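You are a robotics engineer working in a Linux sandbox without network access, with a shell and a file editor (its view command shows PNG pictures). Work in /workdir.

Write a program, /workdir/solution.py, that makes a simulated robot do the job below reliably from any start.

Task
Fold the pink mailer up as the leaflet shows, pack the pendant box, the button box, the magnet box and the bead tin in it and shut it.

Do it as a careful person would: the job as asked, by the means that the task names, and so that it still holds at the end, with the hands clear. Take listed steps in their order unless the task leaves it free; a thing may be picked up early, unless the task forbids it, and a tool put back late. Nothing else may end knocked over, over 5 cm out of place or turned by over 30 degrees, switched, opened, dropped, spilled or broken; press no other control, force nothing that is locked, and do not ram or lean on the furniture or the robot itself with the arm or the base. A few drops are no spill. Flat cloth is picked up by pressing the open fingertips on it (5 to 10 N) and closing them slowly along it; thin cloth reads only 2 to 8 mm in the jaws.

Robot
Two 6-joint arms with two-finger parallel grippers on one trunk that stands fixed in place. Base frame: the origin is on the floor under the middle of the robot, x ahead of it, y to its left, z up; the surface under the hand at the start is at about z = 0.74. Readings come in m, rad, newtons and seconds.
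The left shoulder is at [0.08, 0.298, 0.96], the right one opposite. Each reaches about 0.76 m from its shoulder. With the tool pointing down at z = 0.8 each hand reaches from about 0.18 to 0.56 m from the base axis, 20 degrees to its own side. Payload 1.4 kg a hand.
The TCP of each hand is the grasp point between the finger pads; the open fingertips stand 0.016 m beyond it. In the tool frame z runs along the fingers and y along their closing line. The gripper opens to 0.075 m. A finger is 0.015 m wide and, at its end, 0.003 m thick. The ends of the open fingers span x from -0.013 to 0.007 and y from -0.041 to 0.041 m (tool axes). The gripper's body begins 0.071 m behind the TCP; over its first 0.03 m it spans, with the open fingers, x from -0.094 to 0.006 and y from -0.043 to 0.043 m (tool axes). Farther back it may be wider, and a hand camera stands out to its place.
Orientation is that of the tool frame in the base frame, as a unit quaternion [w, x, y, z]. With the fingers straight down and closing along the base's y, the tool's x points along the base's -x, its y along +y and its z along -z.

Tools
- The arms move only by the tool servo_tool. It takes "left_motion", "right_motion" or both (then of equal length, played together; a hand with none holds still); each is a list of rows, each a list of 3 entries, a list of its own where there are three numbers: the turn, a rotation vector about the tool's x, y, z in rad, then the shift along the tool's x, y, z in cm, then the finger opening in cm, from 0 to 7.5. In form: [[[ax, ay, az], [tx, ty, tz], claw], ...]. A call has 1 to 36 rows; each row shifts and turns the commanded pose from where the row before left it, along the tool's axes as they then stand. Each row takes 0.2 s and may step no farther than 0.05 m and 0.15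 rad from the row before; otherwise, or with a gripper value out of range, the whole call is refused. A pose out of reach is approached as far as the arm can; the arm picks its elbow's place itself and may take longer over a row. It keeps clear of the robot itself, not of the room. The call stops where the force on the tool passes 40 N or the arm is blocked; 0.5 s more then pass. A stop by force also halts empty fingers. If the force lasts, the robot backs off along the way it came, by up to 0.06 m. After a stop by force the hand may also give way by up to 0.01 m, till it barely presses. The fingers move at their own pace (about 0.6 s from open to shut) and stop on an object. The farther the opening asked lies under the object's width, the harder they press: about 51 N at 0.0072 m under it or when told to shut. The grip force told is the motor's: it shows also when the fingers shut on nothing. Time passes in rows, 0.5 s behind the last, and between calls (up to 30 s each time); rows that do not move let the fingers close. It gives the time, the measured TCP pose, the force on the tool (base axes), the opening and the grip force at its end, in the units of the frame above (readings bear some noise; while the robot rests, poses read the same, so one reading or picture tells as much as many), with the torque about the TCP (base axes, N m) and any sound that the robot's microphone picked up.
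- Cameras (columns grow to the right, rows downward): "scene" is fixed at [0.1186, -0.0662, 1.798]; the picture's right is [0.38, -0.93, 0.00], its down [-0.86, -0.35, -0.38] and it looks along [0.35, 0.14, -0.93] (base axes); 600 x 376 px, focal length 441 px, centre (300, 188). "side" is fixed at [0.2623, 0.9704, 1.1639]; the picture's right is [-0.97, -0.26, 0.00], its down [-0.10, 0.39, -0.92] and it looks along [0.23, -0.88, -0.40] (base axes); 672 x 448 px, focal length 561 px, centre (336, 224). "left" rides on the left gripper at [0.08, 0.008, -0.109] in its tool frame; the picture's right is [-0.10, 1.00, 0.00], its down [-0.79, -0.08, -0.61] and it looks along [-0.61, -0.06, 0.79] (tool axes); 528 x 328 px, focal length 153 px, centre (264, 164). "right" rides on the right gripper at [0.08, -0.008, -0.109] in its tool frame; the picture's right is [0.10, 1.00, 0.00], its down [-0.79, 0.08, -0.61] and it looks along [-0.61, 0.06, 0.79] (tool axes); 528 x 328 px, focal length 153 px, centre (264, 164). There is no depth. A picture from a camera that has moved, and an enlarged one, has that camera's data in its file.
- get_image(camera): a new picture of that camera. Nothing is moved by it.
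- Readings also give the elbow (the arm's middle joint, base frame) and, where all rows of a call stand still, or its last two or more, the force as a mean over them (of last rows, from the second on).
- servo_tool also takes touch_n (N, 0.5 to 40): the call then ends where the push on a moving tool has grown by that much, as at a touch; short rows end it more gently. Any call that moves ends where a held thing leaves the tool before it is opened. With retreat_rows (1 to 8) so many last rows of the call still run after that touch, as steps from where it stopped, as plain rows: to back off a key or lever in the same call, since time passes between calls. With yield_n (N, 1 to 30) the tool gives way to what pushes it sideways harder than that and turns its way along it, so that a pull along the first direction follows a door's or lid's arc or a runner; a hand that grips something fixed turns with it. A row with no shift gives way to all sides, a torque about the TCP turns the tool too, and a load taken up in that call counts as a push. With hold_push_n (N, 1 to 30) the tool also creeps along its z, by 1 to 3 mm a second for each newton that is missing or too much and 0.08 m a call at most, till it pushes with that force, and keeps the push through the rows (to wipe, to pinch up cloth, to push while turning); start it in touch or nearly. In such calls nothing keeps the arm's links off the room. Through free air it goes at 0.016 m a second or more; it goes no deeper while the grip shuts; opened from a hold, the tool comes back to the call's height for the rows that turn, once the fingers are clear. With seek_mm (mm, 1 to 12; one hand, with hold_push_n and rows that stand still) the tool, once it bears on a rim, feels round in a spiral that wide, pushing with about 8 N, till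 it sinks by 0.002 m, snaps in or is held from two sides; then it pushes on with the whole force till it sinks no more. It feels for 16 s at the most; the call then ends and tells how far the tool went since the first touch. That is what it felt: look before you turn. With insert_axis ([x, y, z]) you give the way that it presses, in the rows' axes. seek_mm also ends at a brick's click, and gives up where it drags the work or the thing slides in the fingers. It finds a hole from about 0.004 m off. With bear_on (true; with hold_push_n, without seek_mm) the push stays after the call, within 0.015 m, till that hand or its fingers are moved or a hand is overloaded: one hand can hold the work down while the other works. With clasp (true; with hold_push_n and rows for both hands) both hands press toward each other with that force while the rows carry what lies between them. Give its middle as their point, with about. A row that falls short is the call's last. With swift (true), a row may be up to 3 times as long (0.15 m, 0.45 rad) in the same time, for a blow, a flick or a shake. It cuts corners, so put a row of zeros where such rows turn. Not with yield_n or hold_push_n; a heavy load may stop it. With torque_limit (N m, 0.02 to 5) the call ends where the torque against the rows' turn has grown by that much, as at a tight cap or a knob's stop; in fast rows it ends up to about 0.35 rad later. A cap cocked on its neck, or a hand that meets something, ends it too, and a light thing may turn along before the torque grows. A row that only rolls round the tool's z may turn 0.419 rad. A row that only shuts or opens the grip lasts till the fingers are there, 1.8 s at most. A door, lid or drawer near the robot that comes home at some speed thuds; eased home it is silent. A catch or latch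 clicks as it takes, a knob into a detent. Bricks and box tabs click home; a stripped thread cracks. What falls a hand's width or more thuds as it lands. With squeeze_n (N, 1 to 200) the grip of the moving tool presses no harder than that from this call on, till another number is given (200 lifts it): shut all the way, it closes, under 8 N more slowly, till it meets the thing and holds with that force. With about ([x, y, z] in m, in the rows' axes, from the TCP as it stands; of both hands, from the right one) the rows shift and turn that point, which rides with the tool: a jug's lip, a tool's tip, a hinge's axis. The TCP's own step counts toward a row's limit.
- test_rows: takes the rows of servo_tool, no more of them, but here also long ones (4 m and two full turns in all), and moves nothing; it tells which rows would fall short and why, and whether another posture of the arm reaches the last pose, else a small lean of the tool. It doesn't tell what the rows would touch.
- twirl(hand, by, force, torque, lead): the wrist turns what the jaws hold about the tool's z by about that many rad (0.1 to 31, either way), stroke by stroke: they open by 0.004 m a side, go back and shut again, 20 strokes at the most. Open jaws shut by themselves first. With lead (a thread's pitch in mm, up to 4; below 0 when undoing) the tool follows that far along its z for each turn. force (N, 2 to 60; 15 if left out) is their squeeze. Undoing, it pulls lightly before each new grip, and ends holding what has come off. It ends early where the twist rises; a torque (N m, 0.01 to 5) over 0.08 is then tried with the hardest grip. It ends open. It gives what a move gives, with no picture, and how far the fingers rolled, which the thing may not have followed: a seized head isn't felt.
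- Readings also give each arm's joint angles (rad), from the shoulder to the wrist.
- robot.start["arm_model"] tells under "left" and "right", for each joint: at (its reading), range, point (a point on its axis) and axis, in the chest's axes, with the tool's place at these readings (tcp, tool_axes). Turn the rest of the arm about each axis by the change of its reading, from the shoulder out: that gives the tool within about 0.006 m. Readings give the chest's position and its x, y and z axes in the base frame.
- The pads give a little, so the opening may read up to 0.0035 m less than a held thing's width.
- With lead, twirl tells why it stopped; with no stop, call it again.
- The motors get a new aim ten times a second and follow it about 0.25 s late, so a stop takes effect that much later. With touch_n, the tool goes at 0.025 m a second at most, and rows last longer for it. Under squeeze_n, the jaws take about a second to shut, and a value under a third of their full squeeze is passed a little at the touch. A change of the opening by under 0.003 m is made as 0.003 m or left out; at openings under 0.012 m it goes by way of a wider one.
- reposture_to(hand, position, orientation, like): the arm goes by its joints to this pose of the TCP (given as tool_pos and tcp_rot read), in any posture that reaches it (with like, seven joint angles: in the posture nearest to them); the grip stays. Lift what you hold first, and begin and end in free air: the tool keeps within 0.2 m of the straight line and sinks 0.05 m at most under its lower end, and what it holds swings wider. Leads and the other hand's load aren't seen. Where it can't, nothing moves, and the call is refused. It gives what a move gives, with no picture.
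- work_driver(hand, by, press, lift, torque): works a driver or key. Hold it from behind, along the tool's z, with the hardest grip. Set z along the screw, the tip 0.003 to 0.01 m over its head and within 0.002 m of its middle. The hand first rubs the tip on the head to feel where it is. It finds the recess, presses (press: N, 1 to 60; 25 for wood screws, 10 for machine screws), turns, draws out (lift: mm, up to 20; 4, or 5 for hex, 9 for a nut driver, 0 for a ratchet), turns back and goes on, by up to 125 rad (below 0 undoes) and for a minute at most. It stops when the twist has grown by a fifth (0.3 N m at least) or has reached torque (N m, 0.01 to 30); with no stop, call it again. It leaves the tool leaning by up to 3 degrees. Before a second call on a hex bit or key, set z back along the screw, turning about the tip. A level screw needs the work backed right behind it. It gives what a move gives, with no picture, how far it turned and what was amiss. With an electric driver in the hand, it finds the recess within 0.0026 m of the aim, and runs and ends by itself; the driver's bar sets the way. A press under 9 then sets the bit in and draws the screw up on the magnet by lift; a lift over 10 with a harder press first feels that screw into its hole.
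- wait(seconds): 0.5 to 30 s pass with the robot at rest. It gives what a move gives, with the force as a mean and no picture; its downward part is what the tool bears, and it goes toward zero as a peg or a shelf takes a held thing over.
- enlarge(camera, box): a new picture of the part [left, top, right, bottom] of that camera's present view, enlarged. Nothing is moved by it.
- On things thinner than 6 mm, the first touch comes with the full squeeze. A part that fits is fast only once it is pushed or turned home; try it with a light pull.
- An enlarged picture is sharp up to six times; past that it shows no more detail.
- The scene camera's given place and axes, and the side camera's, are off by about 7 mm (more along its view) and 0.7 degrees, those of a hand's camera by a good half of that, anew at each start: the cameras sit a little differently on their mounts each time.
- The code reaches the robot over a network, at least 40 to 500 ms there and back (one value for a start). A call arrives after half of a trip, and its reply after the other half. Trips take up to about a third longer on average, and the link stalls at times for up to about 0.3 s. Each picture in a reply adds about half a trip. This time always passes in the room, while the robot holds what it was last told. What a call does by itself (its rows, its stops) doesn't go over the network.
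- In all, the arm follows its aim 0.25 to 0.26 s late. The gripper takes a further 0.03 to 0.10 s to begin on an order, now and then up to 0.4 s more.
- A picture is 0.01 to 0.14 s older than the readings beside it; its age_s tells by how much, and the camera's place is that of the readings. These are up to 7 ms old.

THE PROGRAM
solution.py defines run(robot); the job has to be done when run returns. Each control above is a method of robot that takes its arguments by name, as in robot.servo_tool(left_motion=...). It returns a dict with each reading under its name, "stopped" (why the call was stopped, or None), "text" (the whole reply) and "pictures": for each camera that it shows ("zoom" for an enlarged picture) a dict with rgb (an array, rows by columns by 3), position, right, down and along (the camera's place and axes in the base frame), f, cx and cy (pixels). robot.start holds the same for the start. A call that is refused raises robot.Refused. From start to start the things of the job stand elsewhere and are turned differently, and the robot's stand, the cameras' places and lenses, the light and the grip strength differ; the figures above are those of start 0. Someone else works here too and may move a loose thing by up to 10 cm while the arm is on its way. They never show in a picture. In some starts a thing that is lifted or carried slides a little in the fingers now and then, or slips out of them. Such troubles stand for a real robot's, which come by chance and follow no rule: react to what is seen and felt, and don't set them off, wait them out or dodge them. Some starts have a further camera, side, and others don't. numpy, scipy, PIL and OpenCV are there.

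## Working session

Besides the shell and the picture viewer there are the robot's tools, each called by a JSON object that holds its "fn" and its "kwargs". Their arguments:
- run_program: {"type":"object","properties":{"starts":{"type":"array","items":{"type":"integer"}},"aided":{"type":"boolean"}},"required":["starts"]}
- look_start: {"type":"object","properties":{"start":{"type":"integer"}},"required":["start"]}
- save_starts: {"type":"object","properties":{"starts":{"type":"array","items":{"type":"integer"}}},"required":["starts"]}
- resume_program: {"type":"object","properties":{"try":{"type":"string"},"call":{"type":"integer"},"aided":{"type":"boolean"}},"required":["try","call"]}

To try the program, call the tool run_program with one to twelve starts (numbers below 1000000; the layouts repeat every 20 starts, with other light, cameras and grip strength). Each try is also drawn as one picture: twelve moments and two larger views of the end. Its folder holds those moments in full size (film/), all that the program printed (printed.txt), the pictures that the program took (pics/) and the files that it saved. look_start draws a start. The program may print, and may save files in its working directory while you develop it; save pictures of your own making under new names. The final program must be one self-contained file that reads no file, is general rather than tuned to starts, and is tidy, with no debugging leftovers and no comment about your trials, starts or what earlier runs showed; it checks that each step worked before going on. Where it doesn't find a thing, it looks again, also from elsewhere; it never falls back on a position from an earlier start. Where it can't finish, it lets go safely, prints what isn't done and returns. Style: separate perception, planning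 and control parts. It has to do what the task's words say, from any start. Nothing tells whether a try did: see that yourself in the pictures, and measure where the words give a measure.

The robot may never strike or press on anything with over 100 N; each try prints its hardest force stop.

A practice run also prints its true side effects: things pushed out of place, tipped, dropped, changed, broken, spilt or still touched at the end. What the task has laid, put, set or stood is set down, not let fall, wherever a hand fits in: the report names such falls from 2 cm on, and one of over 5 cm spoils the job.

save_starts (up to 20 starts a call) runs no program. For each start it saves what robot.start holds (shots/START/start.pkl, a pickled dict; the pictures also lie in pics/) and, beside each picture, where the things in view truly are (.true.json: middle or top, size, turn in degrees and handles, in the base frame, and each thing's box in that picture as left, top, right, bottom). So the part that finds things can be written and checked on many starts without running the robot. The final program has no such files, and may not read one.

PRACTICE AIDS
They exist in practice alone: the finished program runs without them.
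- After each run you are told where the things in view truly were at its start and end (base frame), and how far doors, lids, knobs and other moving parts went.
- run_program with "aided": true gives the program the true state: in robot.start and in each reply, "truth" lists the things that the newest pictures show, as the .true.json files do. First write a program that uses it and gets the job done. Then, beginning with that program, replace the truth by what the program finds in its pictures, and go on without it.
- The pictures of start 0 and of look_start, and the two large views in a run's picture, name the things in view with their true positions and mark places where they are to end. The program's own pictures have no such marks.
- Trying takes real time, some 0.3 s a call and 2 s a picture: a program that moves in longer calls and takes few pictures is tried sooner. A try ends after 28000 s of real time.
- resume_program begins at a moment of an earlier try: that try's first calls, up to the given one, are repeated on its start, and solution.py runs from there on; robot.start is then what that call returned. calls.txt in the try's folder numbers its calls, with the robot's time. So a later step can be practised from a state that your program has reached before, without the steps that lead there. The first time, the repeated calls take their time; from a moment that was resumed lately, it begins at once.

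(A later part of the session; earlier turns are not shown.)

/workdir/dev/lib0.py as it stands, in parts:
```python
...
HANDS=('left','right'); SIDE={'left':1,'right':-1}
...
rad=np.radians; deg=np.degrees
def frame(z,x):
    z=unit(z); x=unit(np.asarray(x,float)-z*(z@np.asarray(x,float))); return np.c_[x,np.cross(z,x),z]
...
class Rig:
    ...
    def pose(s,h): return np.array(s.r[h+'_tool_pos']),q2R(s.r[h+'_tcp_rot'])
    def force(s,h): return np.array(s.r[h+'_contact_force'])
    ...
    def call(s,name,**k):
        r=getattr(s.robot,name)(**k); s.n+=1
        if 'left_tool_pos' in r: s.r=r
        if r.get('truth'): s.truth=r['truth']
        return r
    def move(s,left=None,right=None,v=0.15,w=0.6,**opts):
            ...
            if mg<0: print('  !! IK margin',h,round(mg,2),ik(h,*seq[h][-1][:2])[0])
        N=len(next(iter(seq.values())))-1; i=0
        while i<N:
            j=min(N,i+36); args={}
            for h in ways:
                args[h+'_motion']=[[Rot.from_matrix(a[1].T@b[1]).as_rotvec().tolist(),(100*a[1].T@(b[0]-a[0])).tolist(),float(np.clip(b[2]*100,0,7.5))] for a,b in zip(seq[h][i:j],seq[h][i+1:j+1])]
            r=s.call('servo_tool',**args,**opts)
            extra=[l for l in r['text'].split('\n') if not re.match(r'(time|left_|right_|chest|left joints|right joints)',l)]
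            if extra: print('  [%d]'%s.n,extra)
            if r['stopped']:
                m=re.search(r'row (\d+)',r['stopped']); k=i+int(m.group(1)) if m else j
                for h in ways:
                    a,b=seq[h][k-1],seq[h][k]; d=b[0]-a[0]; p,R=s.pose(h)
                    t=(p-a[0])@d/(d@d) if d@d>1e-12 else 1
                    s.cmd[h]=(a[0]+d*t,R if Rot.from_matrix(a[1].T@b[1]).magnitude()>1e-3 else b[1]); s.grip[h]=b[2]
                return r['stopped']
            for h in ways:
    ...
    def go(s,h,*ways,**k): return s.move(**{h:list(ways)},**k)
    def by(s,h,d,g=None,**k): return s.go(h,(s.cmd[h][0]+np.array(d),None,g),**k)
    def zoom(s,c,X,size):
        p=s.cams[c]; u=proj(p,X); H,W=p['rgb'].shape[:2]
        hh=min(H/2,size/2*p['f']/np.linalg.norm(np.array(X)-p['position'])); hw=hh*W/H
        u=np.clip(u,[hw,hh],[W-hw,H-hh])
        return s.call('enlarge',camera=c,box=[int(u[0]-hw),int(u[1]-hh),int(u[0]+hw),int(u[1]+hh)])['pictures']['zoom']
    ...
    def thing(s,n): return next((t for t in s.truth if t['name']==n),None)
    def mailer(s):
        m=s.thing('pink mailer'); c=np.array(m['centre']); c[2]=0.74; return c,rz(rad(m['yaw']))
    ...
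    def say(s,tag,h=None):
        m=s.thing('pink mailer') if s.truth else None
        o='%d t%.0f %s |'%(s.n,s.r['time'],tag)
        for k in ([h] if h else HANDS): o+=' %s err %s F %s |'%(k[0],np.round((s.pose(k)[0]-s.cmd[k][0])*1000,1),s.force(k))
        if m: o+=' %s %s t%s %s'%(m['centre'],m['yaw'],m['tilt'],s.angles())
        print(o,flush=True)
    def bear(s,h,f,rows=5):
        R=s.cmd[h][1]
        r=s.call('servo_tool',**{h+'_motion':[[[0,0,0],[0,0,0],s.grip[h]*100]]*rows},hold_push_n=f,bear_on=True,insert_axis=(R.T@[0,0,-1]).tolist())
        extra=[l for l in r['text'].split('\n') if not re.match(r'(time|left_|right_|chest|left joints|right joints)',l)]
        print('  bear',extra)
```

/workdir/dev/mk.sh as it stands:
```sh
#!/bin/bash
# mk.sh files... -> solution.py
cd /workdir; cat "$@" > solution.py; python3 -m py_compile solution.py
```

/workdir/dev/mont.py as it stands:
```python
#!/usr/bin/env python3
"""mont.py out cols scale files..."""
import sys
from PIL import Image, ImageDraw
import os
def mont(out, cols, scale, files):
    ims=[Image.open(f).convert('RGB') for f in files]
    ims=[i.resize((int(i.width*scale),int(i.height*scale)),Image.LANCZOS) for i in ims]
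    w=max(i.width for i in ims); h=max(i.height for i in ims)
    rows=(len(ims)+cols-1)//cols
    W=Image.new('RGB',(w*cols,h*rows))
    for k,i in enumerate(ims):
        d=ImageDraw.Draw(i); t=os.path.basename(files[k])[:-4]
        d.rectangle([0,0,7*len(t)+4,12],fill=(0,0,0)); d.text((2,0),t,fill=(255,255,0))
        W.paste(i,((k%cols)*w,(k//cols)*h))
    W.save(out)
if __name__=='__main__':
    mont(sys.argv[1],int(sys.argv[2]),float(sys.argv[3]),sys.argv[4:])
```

{"fn": "run_program", "kwargs": {"starts": [16], "aided": true}}

```text
start 16: the program ran to its end; ended at 29 s after 24 calls; force stops 0; side effects: order box is still touched; picture: runs/005_start16/film.png
truly, at the start (base frame, m): pink mailer middle [0.384, 0.004, 0.741], turned -94.0 degrees; pendant box middle [0.564, 0.199, 0.748], turned 64.0 degrees; pink mailer inside top [0.388, 0.003, 0.743], turned -94.0 degrees; button box middle [0.535, 0.317, 0.748], turned 130.0 degrees; magnet box middle [0.49, -0.245, 0.748], turned 169.0 degrees; bead tin middle [0.35, -0.351, 0.748], turned 58.0 degrees; pink mailer left inner wall middle [0.396, 0.208, 0.741], turned to 0.0 degrees (shut 90.0, open 0.0); pink mailer left wall top middle [0.394, 0.167, 0.741], turned to 0.0 degrees (shut 90.0, open 0.0); pink mailer right inner wall middle [0.371, -0.201, 0.741], turned to 0.0 degrees (shut 90.0, open 0.0); pink mailer left front ear middle [0.302, 0.112, 0.741], turned to -0.0 degrees (shut 90.0, open 0.0); pink mailer left outer wall middle [0.391, 0.125, 0.741], turned to -0.0 degrees (shut 90.0, open 0.0); pink mailer right wall top middle [0.374, -0.16, 0.741], turned to 0.0 degrees (shut 90.0, open 0.0)
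truly, at the end (base frame, m): pink mailer middle [0.386, 0.005, 0.741], turned -94.0 degrees; pendant box middle [0.564, 0.199, 0.748], turned 64.0 degrees; pink mailer inside top [0.39, 0.004, 0.743], turned -94.0 degrees; button box middle [0.535, 0.317, 0.748], turned 130.0 degrees; magnet box middle [0.49, -0.245, 0.748], turned 169.0 degrees; bead tin middle [0.35, -0.351, 0.748], turned 58.0 degrees; pink mailer right outer wall middle [0.376, -0.117, 0.741], turned to 0.0 degrees (shut 90.0, open 0.0); pink mailer front wall middle [0.296, 0.012, 0.742], turned to 0.8 degrees (shut 90.0, open 0.0); pink mailer left front ear middle [0.306, 0.114, 0.742], turned to -0.0 degrees (shut 90.0, open 0.0); pink mailer right back ear middle [0.466, -0.105, 0.742], turned to 0.0 degrees (shut 90.0, open 0.0); pink mailer right wall top middle [0.373, -0.159, 0.742], turned to -0.0 degrees (shut 90.0, open 0.0); pink mailer right front ear middle [0.289, -0.091, 0.742], turned to 0.0 degrees (shut 90.0, open 0.0); pink mailer back wall middle [0.476, -0.003, 0.741], turned to 0.0 degrees (shut 90.0, open 0.0); pink mailer right inner wall middle [0.37, -0.2, 0.742], turned to -0.0 degrees (shut 90.0, open 0.0); pink mailer left outer wall middle [0.395, 0.126, 0.742], turned to 0.0 degrees (shut 90.0, open 0.0); pink mailer left wall top middle [0.399, 0.168, 0.742], turned to -0.0 degrees (shut 90.0, open 0.0)
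truly, parts that move: pink mailer left inner wall turns from 90 (shut) to 0 (open) degrees: 0 at the start, 0 to 0 on the way, 0 at the end; pink mailer left wall top turns from 90 (shut) to 0 (open) degrees: 0 at the start, 0 to 0 on the way, -0 at the end; pink mailer right inner wall turns from 90 (shut) to 0 (open) degrees: 0 at the start, 0 to 0 on the way, -0 at the end; pink mailer left front ear turns from 90 (shut) to 0 (open) degrees: -0 at the start, -0 to -0 on the way, -0 at the end; pink mailer left outer wall turns from 90 (shut) to 0 (open) degrees: -0 at the start, -0 to -0 on the way, 0 at the end; pink mailer right wall top turns from 90 (shut) to 0 (open) degrees: 0 at the start, 0 to 0 on the way, -0 at the end; pink mailer right outer wall turns from 90 (shut) to 0 (open) degrees: -0 at the start, -0 to -0 on the way, 0 at the end; pink mailer front wall turns from 90 (shut) to 0 (open) degrees: -0 at the start, -0 to 2.9 on the way, 0.8 at the end
ool changed by as much as was asked; the commanded pose now lies on the row's line, as far along as the tool got"]
6 t11 touch | l err [0.6 0.9 0. ] F [-0.2  0.2  1.9] | r err [-0.4  1.4 -1.7] F [-3.4 -4.  16.2] | [0.384, 0.004, 0.741] -94.0 t0 
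[ -41.  -139.5    3.8]
8 t13 edge | l err [ 0.4 -0.2  0.1] F [-1.3  1.   0.9] | r err [-0.4  1.5 -1.7] F [-3.8 -3.5 16.3] | [0.384, 0.004, 0.741] -94.0 t0 
[ -39.9 -137.6    3.9]
9 t14 edge | l err [-0.4 -0.3  0.1] F [-1.7  0.5  1.4] | r err [-0.4  1.5 -1.6] F [-3.2 -2.3 16.1] | [0.384, 0.004, 0.741] -94.0 t0 
[ -39.8 -136.4    3.9]
10 t15 edge | l err [-0.9  0.4 -0.1] F [-2.2  0.6  3.6] | r err [-0.4  1.5 -1.6] F [-2.4 -2.4 15. ] | [0.384, 0.004, 0.741] -94.0 t0 
[ -40.3 -135.     3.7]
11 t16 edge | l err [-2.5  0.6 -0.1] F [-1.5  0.2  2.4] | r err [-0.4  1.5 -1.6] F [-2.6 -3.2 16. ] | [0.384, 0.004, 0.741] -94.0 t0 
[ -40.4 -134.7    3.7]
12 t17 edge | l err [-3.7  1.2 -0.3] F [-2.3  0.2  3.4] | r err [-0.4  1.5 -1.6] F [-3.1 -3.8 15.7] | [0.384, 0.004, 0.741] -94.0 t0 
[ -40.9 -134.1    3.4]
13 t18 edge | l err [-5.4  1.4 -0.3] F [-2.7  0.3  3.2] | r err [-0.4  1.5 -1.6] F [-2.3 -2.5 15.2] | [0.384, 0.004, 0.741] -94.0 t0 
[ -41.1 -133.9    3.4]
14 t20 edge | l err [-7.1  1.6 -0.4] F [-4.   0.8  4.8] | r err [-0.3  1.5 -1.6] F [-2.2 -3.1 15.1] | [0.384, 0.004, 0.741] -94.0 t0 
[ -41.2 -133.7    3.3]
15 t20 edge | l err [-8.8  2.1 -0.6] F [-4.7  1.1  4.7] | r err [-0.4  1.6 -1.7] F [-2.5 -3.3 18.2] | [0.384, 0.004, 0.741] -94.0 t0 
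[ -41.5 -133.6    3.1]
17 t22 lift 2 | l err [-9.   1.6 -2.4] F [-0.3 -2.2 -1.6] | r err [-0.5  1.7 -1.7] F [-2.1 -2.9 17. ] | [0.384, 0.004, 0.741] -94.0 t0 
[ -41.  -133.5    4. ]
18 t23 lift 4 | l err [-8.4  2.4 -3.5] F [-3.3  0.8  0.1] | r err [-0.3  2.  -1.7] F [-2.1 -2.5 15.6] | [0.385, 0.004, 0.741] -94.0 t0 FW=1
[ -41.9 -132.5    5.6]
19 t24 lift 6 | l err [-7.4  3.6 -3.9] F [-2.2 -0.1 -1. ] | r err [ 0.1  2.  -1.8] F [-2.1 -1.5 14.5] | [0.385, 0.004, 0.741] -94.0 t0 FW=3
[ -43.1 -131.2    7.8]
21 t26 lift 10 | l err [-2.7  1.8 -2.4] F [-0.1 -0.4 -0.9] | r err [ 0.2  2.4 -1.8] F [-3.2 -3.4 15.9] | [0.386, 0.004, 0.741] -94.0 t0 FW=1
[ -41.7 -124.8   14.7]
22 t27 lift 20 | l err [ 0.4  0.5 -1.5] F [-0.3 -1.2 -0.7] | r err [ 0.3  2.4 -1.8] F [-2.8 -3.1 15.5] | [0.386, 0.004, 0.741] -94.0 t0 FW=1
[ -40.6 -117.1   28.6]
23 t28 lift 30 | l err [ 0.2 -0.2 -0.7] F [ 0.9 -0.9 -1.1] | r err [ 0.3  2.4 -1.8] F [-2.9 -1.9 14.3] | [0.386, 0.005, 0.741] -94.0 t0 FW=1
[ -39.8 -110.4   41.6]
```

```bash
cd /workdir; cat > dev/e1.py <<'EOF'
def run(robot):
    g=Rig(robot); c,M=g.mailer()
    W=lambda x,y,z: c+M@np.array([x,y,z])/1000
    D=lambda x,y,z: M@np.array([x,y,z],float)
    TIP={'right':np.array([0.002,0,0.016])}
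    def at(h,X,R,grip=None): return (X-R@TIP[h],R,grip)
    def tip(h): p,R=g.pose(h); return np.round(M.T@(p+R@TIP[h]-c)*1000,1)
    Rr=frame(D(-0.5,0,-1),D(1,0,0))
    Rl=frame(D(0.0,0.2,-1),D(-1,0,0))
    s=-np.sign(Rl[:,1]@D(0,1,0)); TIP['left']=np.array([0.002,s*0.0375,0.016])
    g.move(left=[at('left',W(-35,-140,40),Rl,0.075)],right=[at('right',W(68,0,40),Rr,0)],v=.2)
    g.by('right',[0,0,-.025]); g.by('right',[0,0,-.04],touch_n=5); g.say('touch'); print(tip('right'))
    g.bear('right',15); g.say('bear')
    g.by('left',[0,0,-.025]); g.by('left',[0,0,-.04],touch_n=4); g.say('touch'); print(tip('left'))
    for i in range(5):
        g.by('left',D(0,.004,0),v=.02); g.say('edge');  print(tip('left'))
    g.zoom('side',W(-40,-110,20),.1)
    p0=g.cmd['left'][0].copy()
    for a in (3,6,10,15,20,30,40):
        g.go('left',(p0+D(0,77*(1-np.cos(rad(a))),77*np.sin(rad(a)))/1000,),v=.03); g.say('lift %d'%a); print(tip('left'))
        if a in (6,40): g.zoom('side',W(-40,-110,20),.1)
    g.by('left',D(0,-.03,0)); g.say('off'); g.call('wait',seconds=3); g.say('off')
    g.zoom('side',W(-40,-110,20),.1)
EOF
dev/mk.sh dev/lib0.py dev/e1.py
```

```text
(no output)
```

{"fn": "run_program", "kwargs": {"starts": [16], "aided": true}}

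```text
start 16: the program ran to its end; ended at 32 s after 24 calls; force stops 0; side effects: order box is still touched; picture: runs/006_start16/film.png
truly, at the start (base frame, m): pink mailer middle [0.384, 0.004, 0.741], turned -94.0 degrees; pendant box middle [0.564, 0.199, 0.748], turned 64.0 degrees; pink mailer inside top [0.388, 0.003, 0.743], turned -94.0 degrees; button box middle [0.535, 0.317, 0.748], turned 130.0 degrees; magnet box middle [0.49, -0.245, 0.748], turned 169.0 degrees; bead tin middle [0.35, -0.351, 0.748], turned 58.0 degrees; pink mailer left inner wall middle [0.396, 0.208, 0.741], turned to 0.0 degrees (shut 90.0, open 0.0); pink mailer left wall top middle [0.394, 0.167, 0.741], turned to 0.0 degrees (shut 90.0, open 0.0); pink mailer right inner wall middle [0.371, -0.201, 0.741], turned to 0.0 degrees (shut 90.0, open 0.0); pink mailer left front ear middle [0.302, 0.112, 0.741], turned to -0.0 degrees (shut 90.0, open 0.0); pink mailer left outer wall middle [0.391, 0.125, 0.741], turned to -0.0 degrees (shut 90.0, open 0.0); pink mailer right wall top middle [0.374, -0.16, 0.741], turned to 0.0 degrees (shut 90.0, open 0.0)
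truly, at the end (base frame, m): pink mailer middle [0.385, 0.012, 0.741], turned -95.0 degrees; pendant box middle [0.564, 0.199, 0.748], turned 64.0 degrees; pink mailer inside top [0.389, 0.012, 0.743], turned -95.0 degrees; button box middle [0.535, 0.317, 0.748], turned 130.0 degrees; magnet box middle [0.49, -0.245, 0.748], turned 169.0 degrees; bead tin middle [0.35, -0.351, 0.748], turned 58.0 degrees; pink mailer right outer wall middle [0.373, -0.109, 0.741], turned to 0.0 degrees (shut 90.0, open 0.0); pink mailer front wall middle [0.295, 0.021, 0.742], turned to 0.8 degrees (shut 90.0, open 0.0); pink mailer left front ear middle [0.306, 0.123, 0.742], turned to 0.0 degrees (shut 90.0, open 0.0); pink mailer right front ear middle [0.287, -0.082, 0.742], turned to 0.0 degrees (shut 90.0, open 0.0); pink mailer right wall top middle [0.369, -0.151, 0.742], turned to -0.0 degrees (shut 90.0, open 0.0); pink mailer right back ear middle [0.463, -0.099, 0.742], turned to 0.0 degrees (shut 90.0, open 0.0); pink mailer back wall middle [0.474, 0.003, 0.741], turned to 0.0 degrees (shut 90.0, open 0.0); pink mailer right inner wall middle [0.365, -0.192, 0.742], turned to -0.0 degrees (shut 90.0, open 0.0); pink mailer left outer wall middle [0.396, 0.133, 0.742], turned to -0.0 degrees (shut 90.0, open 0.0); pink mailer left wall top middle [0.4, 0.175, 0.742], turned to 0.0 degrees (shut 90.0, open 0.0)
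truly, parts that move: pink mailer left inner wall turns from 90 (shut) to 0 (open) degrees: 0 at the start, 0 to 0 on the way, 0 at the end; pink mailer left wall top turns from 90 (shut) to 0 (open) degrees: 0 at the start, 0 to 0 on the way, 0 at the end; pink mailer right inner wall turns from 90 (shut) to 0 (open) degrees: 0 at the start, 0 to 0 on the way, -0 at the end; pink mailer left front ear turns from 90 (shut) to 0 (open) degrees: -0 at the start, -0 to -0 on the way, 0 at the end; pink mailer left outer wall turns from 90 (shut) to 0 (open) degrees: -0 at the start, -0 to -0 on the way, -0 at the end; pink mailer right wall top turns from 90 (shut) to 0 (open) degrees: 0 at the start, 0 to 0 on the way, -0 at the end; pink mailer right outer wall turns from 90 (shut) to 0 (open) degrees: -0 at the start, -0 to -0 on the way, 0 at the end; pink mailer front wall turns from 90 (shut) to 0 (open) degrees: -0 at the start, -0 to 1.1 on the way, 0.8 at the end
ch | l err [-0.8 -0.3  0. ] F [ 0.3 -1.1  2.3] | r err [-1.   1.4 -2.2] F [-2.7 -1.8 16.3] | [0.384, 0.004, 0.741] -94.0 t0 
[ -34.5 -140.9    1. ]
7 t12 edge | l err [-0.7 -0.2 -0.1] F [-1.1  2.4  0.7] | r err [-1.   1.4 -2.2] F [-2.6 -2.8 17.4] | [0.384, 0.004, 0.741] -94.0 t0 
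[ -34.5 -136.8    0.9]
8 t13 edge | l err [-1.4 -1.   0.2] F [-1.7  0.8  0. ] | r err [-1.   1.4 -2.2] F [-3.2 -2.6 15.9] | [0.384, 0.004, 0.741] -94.0 t0 
[ -33.6 -133.4    1.2]
9 t14 edge | l err [-4.3 -0.3 -0.5] F [-2.6  0.5  0.1] | r err [-1.   1.4 -2.2] F [-2.4 -1.9 16.5] | [0.384, 0.004, 0.741] -94.0 t0 
[ -33.9 -132.6    0.9]
10 t15 edge | l err [-7.3  0.6 -1. ] F [-3.   1.   1.5] | r err [-0.9  1.5 -2.2] F [-1.8 -2.6 16.2] | [0.384, 0.004, 0.741] -94.0 t0 
[ -34.5 -132.     0.9]
11 t16 edge | l err [-8.2  2.8 -1.2] F [-2.9  2.1  1.4] | r err [-0.5  2.  -1.9] F [-2.4 -1.8 13.9] | [0.386, 0.004, 0.741] -94.0 t0 
[ -36.8 -129.3    0.9]
13 t18 lift 3 | l err [-8.3  2.6 -3.3] F [-1.9  0.2 -2.7] | r err [-0.4  2.  -1.7] F [-1.4 -1.1 13.5] | [0.386, 0.004, 0.741] -95.0 t0 FW=1
[ -36.7 -129.1    2.8]
14 t19 lift 6 | l err [-6.   1.2 -2.5] F [-0.1  0.2 -1.5] | r err [-0.5  2.3 -1.9] F [-3.3 -3.  15.5] | [0.386, 0.004, 0.741] -95.0 t0 FW=1
[ -35.5 -126.3    7.3]
16 t21 lift 10 | l err [-1.6 -1.8 -1.8] F [ 0.4 -1.  -0.8] | r err [-0.5  2.3 -1.9] F [-2.3 -3.1 15. ] | [0.386, 0.004, 0.741] -95.0 t0 FW=1
[ -32.8 -120.5   12.7]
17 t22 lift 15 | l err [-0.3 -2.  -1.8] F [ 0.4 -0.9 -1.4] | r err [-0.4  2.3 -1.9] F [-2.1 -3.5 14. ] | [0.386, 0.004, 0.741] -95.0 t0 FW=1
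[ -32.8 -117.7   19.2]
18 t23 lift 20 | l err [-3.1  2.2 -3.4] F [ 0.5  0.4 -3.9] | r err [-0.4  2.3 -1.8] F [-1.9 -3.6 15.9] | [0.386, 0.004, 0.741] -95.0 t0 FW=1
[ -37.1 -119.    24.4]
19 t25 lift 30 | l err [-9.6 10.1 -7.7] F [ 0.8 -0.9 -9. ] | r err [ 0.   5.4 -1.6] F [-1.8 -2.7 18.1] | [0.387, 0.008, 0.741] -95.0 t0 FW=1
[ -45.3 -121.    33.4]
  [20] ['left hand out of reach, approached as far as the arm can: row 1 (row 1: the arm would meet the other arm; short by 0.003 m and 0.0 rad)']
20 t26 lift 40 | l err [0. 0. 0.] F [  0.    0.3 -10.5] | r err [ 0.1  5.8 -1.7] F [-2.2 -2.5 14.9] | [0.387, 0.008, 0.741] -95.0 t0 FW=1
[ -46.  -120.9   34.1]
22 t27 off | l err [  9.3 -10.1   4.1] F [ 0.4 -1.6 -0.7] | r err [-5.3 11.3 -2. ] F [-3.  -1.2 18. ] | [0.385, 0.012, 0.741] -95.0 t0 FW=1
23 t31 off | l err [  9.1 -10.    4. ] F [ 1.2 -0.8 -0.6] | r err [-5.4 11.3 -2.1] F [-2.  -1.1 17.1] | [0.385, 0.012, 0.741] -95.0 t0 FW=1
```

```bash
cd /workdir; P=runs/006_start16/pics; python3 dev/mont.py pics/m.png 3 0.9  $P/0[1-9]*_*.png runs/005_start16/pics/0[1-9]*_*.png | head -3
```

```text
(no output)
```

View /workdir/pics/m.png

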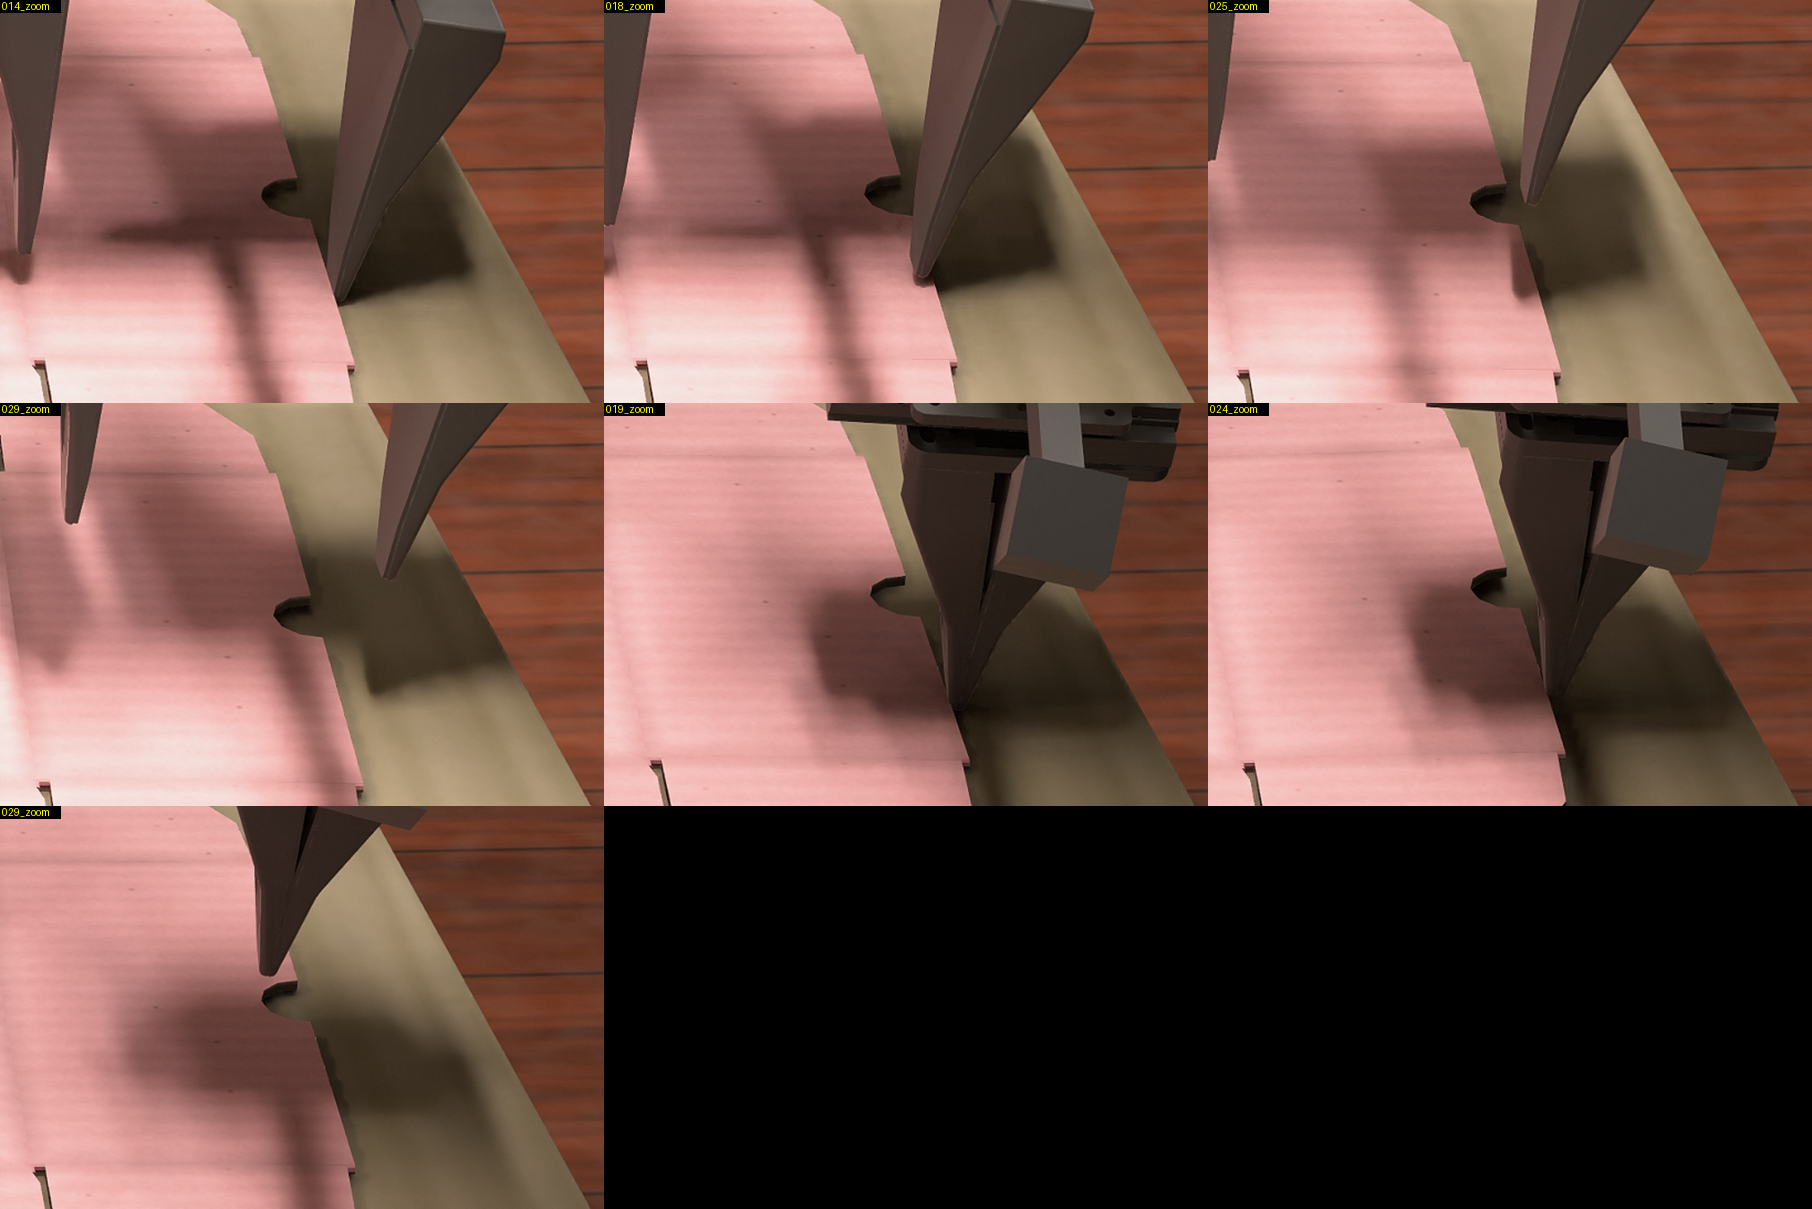

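```bash
cd /workdir; cat >> dev/lib0.py <<'EOF'
class Ex:
    def __init__(s,robot):
        s.g=Rig(robot); s.upd(); s.TIP={h:np.array([0.002,0,0.016]) for h in HANDS}
    def upd(s): s.c,s.M=s.g.mailer()
    def W(s,x,y,z): return s.c+s.M@np.array([x,y,z])/1000
    def D(s,x,y,z): return s.M@np.array([x,y,z],float)
    def at(s,h,X,R,grip=None): return (s.W(*X)-R@s.TIP[h],R,grip)
    def tip(s,h): p,R=s.g.pose(h); return np.round(s.M.T@(p+R@s.TIP[h]-s.c)*1000,1)
    def R(s,z,x): return frame(s.D(*z),s.D(*x))
    def say(s,tag,h):
        g=s.g; m=g.thing('pink mailer')
        print('%d t%.0f %s tip %s err %s F %s | %s %s t%s %s'%(g.n,g.r['time'],tag,s.tip(h),np.round(s.M.T@(g.pose(h)[0]-g.cmd[h][0])*1000,1),np.round(s.M.T@g.force(h),1),np.round(s.M.T@(np.array(m['centre'])-s.c)*1000)[:2],m['yaw'],m['tilt'],' '.join('%s=%.1f'%(''.join(w[0] for w in t['name'].split()[2:]).upper(),t['now']) for t in sorted(g.truth,key=lambda t:t['name']) if 'now' in t and abs(t['now'])>.3)),flush=True)
    def down(s,h,d=.025,n=4):
        s.g.by(h,[0,0,-d]); s.g.by(h,[0,0,-.04],touch_n=n)
EOF
sed -i "s/if extra: print('  \[%d\]'%s.n,extra)/if extra: print('  [%d]'%s.n,[l.replace(\"the force on the tool changed by as much as was asked; the commanded pose now lies on the row's line, as far along as the tool got\",'touch') for l in extra])/" dev/lib0.py
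cat > dev/e1.py <<'EOF'
def run(robot):
    e=Ex(robot); g=e.g
    Rr=e.R((-0.3,-0.3,-1),(1,0,0))
    g.move(right=[e.at('right',(-20,60,40),Rr,0.05)],v=.2)
    e.down('right'); g.bear('right',25); e.say('bear','right')
    for tilt,push in ((3,14),(3,24),(18,20)):
        Rl=e.R((0.0,np.tan(rad(tilt)),-1),(-1,0,0))
        s=-np.sign(Rl[:,1]@e.D(0,1,0)); e.TIP['left']=np.array([0.002,s*0.02,0.016])
        e.upd(); print('--- tilt',tilt,'push',push)
        g.move(left=[e.at('left',(-30,-140,40),Rl,0.04)],v=.2)
        e.down('left'); e.say('touch','left')
        g.by('left',e.D(0,.008+push/1000,0),v=.02); e.say('edge','left')
        p0=g.cmd['left'][0].copy()
        for a in (2,4,6,8,12,18,25):
            g.go('left',(p0+e.D(0,77*(1-np.cos(rad(a))),77*np.sin(rad(a)))/1000,),v=.03); e.say('lift %d'%a,'left')
        g.by('left',e.D(0,-.05,0)); e.say('off','left')
EOF
dev/mk.sh dev/lib0.py dev/e1.py
```

```text
(no output)
```

{"fn": "run_program", "kwargs": {"starts": [10], "aided": true}}

```text
start 10: the program ran to its end; ended at 47 s after 40 calls; force stops 0; side effects: order box is still touched; picture: runs/007_start10/film.png
truly, at the start (base frame, m): pink mailer middle [0.457, -0.012, 0.741], turned -69.0 degrees; pendant box middle [0.395, 0.279, 0.748], turned -52.0 degrees; pink mailer inside top [0.461, -0.011, 0.743], turned -69.0 degrees; button box middle [0.541, 0.277, 0.748], turned -139.0 degrees; magnet box middle [0.673, -0.22, 0.748], turned -70.0 degrees; bead tin middle [0.489, -0.35, 0.748], turned -11.0 degrees; pink mailer right front ear middle [0.411, -0.14, 0.741], turned to -0.0 degrees (shut 90.0, open 0.0); pink mailer front wall middle [0.373, -0.044, 0.741], turned to -0.0 degrees (shut 90.0, open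 0.0); pink mailer right outer wall middle [0.5, -0.127, 0.741], turned to -0.0 degrees (shut 90.0, open 0.0); pink mailer right wall top middle [0.515, -0.166, 0.741], turned to 0.0 degrees (shut 90.0, open 0.0); pink mailer right inner wall middle [0.53, -0.204, 0.741], turned to 0.0 degrees (shut 90.0, open 0.0); pink mailer left front ear middle [0.338, 0.053, 0.741], turned to -0.0 degrees (shut 90.0, open 0.0); pink mailer right back ear middle [0.576, -0.077, 0.741], turned to 0.0 degrees (shut 90.0, open 0.0); pink mailer back wall middle [0.542, 0.019, 0.741], turned to -0.0 degrees (shut 90.0, open 0.0); pink mailer left outer wall middle [0.414, 0.102, 0.741], turned to -0.0 degrees (shut 90.0, open 0.0); pink mailer left wall top middle [0.399, 0.141, 0.741], turned to 0.0 degrees (shut 90.0, open 0.0)
truly, at the end (base frame, m): pink mailer middle [0.459, -0.012, 0.741], turned -70.0 degrees; pendant box middle [0.395, 0.279, 0.748], turned -52.0 degrees; pink mailer inside top [0.463, -0.01, 0.743], turned -70.0 degrees; button box middle [0.541, 0.277, 0.748], turned -139.0 degrees; magnet box middle [0.673, -0.22, 0.748], turned -70.0 degrees; bead tin middle [0.489, -0.35, 0.748], turned -11.0 degrees; pink mailer left front ear middle [0.341, 0.055, 0.742], turned to 0.0 degrees (shut 90.0, open 0.0); pink mailer front wall middle [0.374, -0.042, 0.741], turned to 0.0 degrees (shut 90.0, open 0.0); pink mailer right outer wall middle [0.5, -0.127, 0.741], turned to 0.0 degrees (shut 90.0, open 0.0); pink mailer back wall middle [0.544, 0.019, 0.741], turned to 0.0 degrees (shut 90.0, open 0.0); pink mailer right front ear middle [0.41, -0.138, 0.742], turned to 0.0 degrees (shut 90.0, open 0.0); pink mailer right back ear middle [0.577, -0.079, 0.742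], turned to 0.0 degrees (shut 90.0, open 0.0); pink mailer left outer wall middle [0.418, 0.103, 0.742], turned to 0.3 degrees (shut 90.0, open 0.0); pink mailer right wall top middle [0.514, -0.166, 0.742], turned to -0.0 degrees (shut 90.0, open 0.0); pink mailer left wall top middle [0.403, 0.142, 0.742], turned to -0.1 degrees (shut 90.0, open 0.0); pink mailer left back ear middle [0.507, 0.115, 0.742], turned to 0.0 degrees (shut 90.0, open 0.0)
truly, parts that move: pink mailer right front ear turns from 90 (shut) to 0 (open) degrees: -0 at the start, -0 to -0 on the way, 0 at the end; pink mailer front wall turns from 90 (shut) to 0 (open) degrees: -0 at the start, -0 to -0 on the way, 0 at the end; pink mailer right outer wall turns from 90 (shut) to 0 (open) degrees: -0 at the start, -0 to -0 on the way, 0 at the end; pink mailer right wall top turns from 90 (shut) to 0 (open) degrees: 0 at the start, 0 to 0 on the way, -0 at the end; pink mailer right inner wall turns from 90 (shut) to 0 (open) degrees: 0 at the start, 0 to 0 on the way, -0 at the end; pink mailer left front ear turns from 90 (shut) to 0 (open) degrees: -0 at the start, -0 to -0 on the way, 0 at the end; pink mailer right back ear turns from 90 (shut) to 0 (open) degrees: 0 at the start, 0 to 0 on the way, 0 at the end; pink mailer back wall turns from 90 (shut) to 0 (open) degrees: -0 at the start, -0 to -0 on the way, 0 at the end
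.6] F [-0.3 -8.1  3.6] | [1. 2.] -70.0 t0 
21 t29 lift 2 tip [ -88.9 -125.7    3.3] err [ -4.2 -17.   -0.3] F [ 1.2 -3.3 -0.6] | [1. 2.] -70.0 t0 
22 t30 lift 4 tip [ -88.  -114.9    5.2] err [-3.2 -7.  -0.2] F [-0.3 -1.6 -1.2] | [1. 2.] -70.0 t0 
23 t31 lift 6 tip [ -89.8 -113.7    7.9] err [-4.7 -6.1 -0.1] F [ 2.4  0.3 -2.5] | [1. 2.] -70.0 t0 
24 t32 lift 8 tip [ -91.6 -113.2   10.3] err [-6.3 -5.9 -0.4] F [-1.8 -1.8 -1.4] | [1. 2.] -70.0 t0 
25 t32 lift 12 tip [ -92.5 -112.5   14.9] err [-7.2 -6.1 -1.1] F [-0.6 -1.4 -2.1] | [1. 2.] -70.0 t0 
  [26] ['left hand out of reach, approached as far as the arm can: row 1 (row 1: the arm would meet the other arm; short by 0.004 m and 0.0 rad)']
26 t33 lift 18 tip [ -92.5 -112.5   14.8] err [0. 0. 0.] F [-1.4 -1.2 -2. ] | [1. 2.] -70.0 t0 
  [27] ['left hand out of reach, approached as far as the arm can: row 1 (row 1: the arm would meet the other arm; short by 0.006 m and 0.0 rad)']
27 t34 lift 25 tip [ -92.5 -112.5   14.8] err [0. 0. 0.] F [-0.4 -1.9 -2.8] | [1. 2.] -70.0 t0 
28 t35 off tip [ -83.5 -156.4   13.2] err [ 8.6  5.8 -1.2] F [ 1.5  0.1 -1.4] | [1. 2.] -70.0 t0 
--- tilt 18 push 20
  [29] ['left hand out of reach, approached as far as the arm can: row 1 (row 1: the arm would meet the other arm; short by 0.019 m and 0.087 rad)']
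  [31] ['stopped in row 1 (left hand): touch']
31 t38 touch tip [ -77.1 -156.    -1.9] err [-1.2  0.6  0. ] F [ 2.8 -0.1  2.6] | [0. 0.] -70.0 t0 
32 t40 edge tip [ -79.2 -136.9   -0.8] err [-3.4 -7.7  0.5] F [-1.4 -2.   3.7] | [0. 0.] -70.0 t0 
33 t41 lift 2 tip [ -79.1 -136.7    0.1] err [-3.3 -7.6 -1.4] F [ 1.4 -1.7 -0.3] | [0. 0.] -70.0 t0 
34 t42 lift 4 tip [ -79.2 -136.2    0.8] err [-3.4 -7.3 -3.3] F [ 1.4 -2.4 -2.5] | [0. 0.] -70.0 t0 
35 t42 lift 6 tip [ -76.8 -132.6    3.8] err [-1.  -4.1 -2.7] F [-0.2  0.1 -0.8] | [0. 0.] -70.0 t0 
36 t43 lift 8 tip [ -76.9 -130.8    7.4] err [-1.1 -2.6 -1.7] F [ 2.8  0.8 -1.2] | [0. 0.] -70.0 t0 
37 t44 lift 12 tip [ -77.6 -131.2   12. ] err [-1.7 -3.9 -2.4] F [ 0.1  0.7 -1.3] | [0. 0.] -70.0 t0 
38 t45 lift 18 tip [ -77.6 -128.5   20.3] err [-1.7 -3.4 -1.9] F [-0.2  0.1 -1.6] | [0. 0.] -70.0 t0 
39 t46 lift 25 tip [ -78.9 -125.4   30.3] err [-3.  -3.7 -0.6] F [ 0.2  0.  -1.1] | [0. 0.] -70.0 t0 
  [40] ['left hand out of reach, approached as far as the arm can: row 1 (row 1: the arm would meet the other arm; short by 0.011 m and 0.0 rad)']
40 t47 off tip [ -78.5 -139.6   29.1] err [0. 0. 0.] F [ 1.9  0.7 -1.5] | [0. 0.] -70.0 t0
```

```bash
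cd /workdir; head -22 runs/007_start10/printed.txt | cut -c1-200; ls runs/007_start10/film; python3 dev/mont.py pics/m.png 2 1  runs/007_start10/film/0[37]*.png
```

```text
  !! IK margin right -0.89 [0.6011 1.4511 0.2402 1.6689 0.3393 1.3325]
  [1] ['right hand out of reach, approached as far as the arm can: row 11 (row 11: joint 4 at its end (1 is at the shoulder); short by 0.005 m and 0.035 rad)']
  !! IK margin right -0.02 [0.5293 1.1775 0.6313 1.4344 0.2687 0.6672]
  bear []
4 t8 bear tip [ 30.2 -20.9   8.9] err [ -2.1   7.9 -20.4] F [ 0.1 -3.   5.8] | [0. 0.] -69.0 t0 
--- tilt 3 push 14
  [5] ['left hand out of reach, approached as far as the arm can: row 12 (row 12: the arm would meet the other arm; short by 0.011 m and 0.017 rad)']
7 t14 touch tip [-107.5 -123.9   12.1] err [ 0.5  1.2 -2.7] F [ 0.2 -0.9  1.8] | [0. 0.] -69.0 t0 
8 t15 edge tip [-105.9  -99.9   11.6] err [ 2.1  3.2 -3.1] F [-1.6 -2.   0. ] | [0. 0.] -69.0 t0 
9 t16 lift 2 tip [-106.2 -100.    12.4] err [ 1.7  3.1 -5. ] F [-0.1 -0.3  0. ] | [0. 0.] -69.0 t0 
10 t17 lift 4 tip [-106.8 -100.5   15.5] err [ 1.1  2.5 -4.6] F [-0.1  0.3 -0.7] | [0. 0.] -69.0 t0 
11 t18 lift 6 tip [-106.3 -100.4   18.1] err [ 1.7  2.3 -4.6] F [-0.1 -0.2 -0.8] | [0. 0.] -69.0 t0 
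12 t19 lift 8 tip [-106.8 -100.5   20.5] err [ 1.1  1.9 -4.9] F [ 0.3 -0.3 -1.1] | [0. 0.] -69.0 t0 
13 t20 lift 12 tip [-106.2  -98.7   25.5] err [ 1.8  2.7 -5.2] F [ 0.7 -0.7 -0.9] | [0. 0.] -69.0 t0 
14 t21 lift 18 tip [-107.6  -96.4   33.6] err [ 0.4  3.  -5. ] F [-0.5  0.1 -0.9] | [0. 0.] -69.0 t0 
  [15] ['left hand out of reach, approached as far as the arm can: row 2 (row 2: the arm would meet the other arm; short by 0.004 m and 0.0 rad)', 'the left forearm leant on something, up to 4 N']
15 t22 lift 25 tip [-112.9  -98.7   38.3] err [0. 0. 0.] F [-0.1 -1.5 -1.7] | [0. 0.] -69.0 t0 
  [16] ['the left forearm leant on something, up to 4 N']
16 t23 off tip [-107.5 -142.7   38.4] err [5.1 5.7 0.4] F [-1.7  1.1  1.5] | [0. 0.] -69.0 t0 
--- tilt 3 push 24
  [17] ['left hand out of reach, approached as far as the arm can: row 1 (row 1: the arm would meet the other arm; short by 0.006 m and 0.017 rad)']
  [19] ['stopped in row 2 (left hand): touch']
00_0s.png
01_6s.png
02_11s.png
03_11s.png
04_17s.png
05_23s.png
06_28s.png
07_34s.png
08_40s.png
09_40s.png
10_45s.png
11_47s.png
```

View /workdir/pics/m.png

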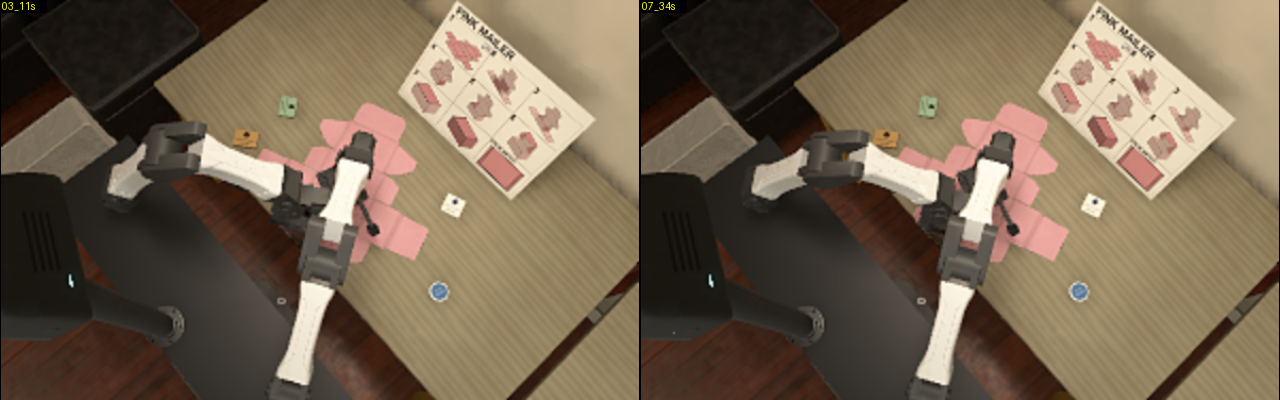

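```bash
cd /workdir; cat > dev/e1.py <<'EOF'
def run(robot):
    e=Ex(robot); g=e.g
    Rr=e.R((-0.3,0,-1),(0,-1,0))
    g.move(right=[e.at('right',(60,-45,40),Rr,0.0)],v=.2)
    e.down('right'); g.bear('right',25); e.say('bear','right')
    for tilt,push,X,L in ((5,14,(-127,-85),47),(25,14,(-127,-85),47),(15,14,(-242,-28),159)):
        Rl=e.R((np.tan(rad(tilt)),0,-1),(0,-1,0))
        s=-np.sign(Rl[:,1]@e.D(1,0,0)); e.TIP['left']=np.array([0.002,s*0.03,0.016])
        e.upd(); print('--- tilt',tilt,'push',push)
        g.move(left=[e.at('left',(X[0]-10,X[1],40),Rl,0.06)],v=.2)
        e.down('left'); e.say('touch','left')
        g.by('left',e.D(.010+push/1000,0,0),v=.02); e.say('edge','left')
        p0=g.cmd['left'][0].copy()
        for z in (2,4,6,8,12,18,25,32):
            g.go('left',(p0+e.D(L-np.sqrt(L*L-z*z),0,z)/1000,),v=.03); e.say('lift %d'%z,'left')
            if z in(6,32): g.zoom('side',e.W(X[0]+20,X[1],10),.1)
        g.by('left',e.D(-.04,0,0)); e.say('off','left')
        g.by('left',[0,0,.03])
EOF
dev/mk.sh dev/lib0.py dev/e1.py
```

```text
(no output)
```

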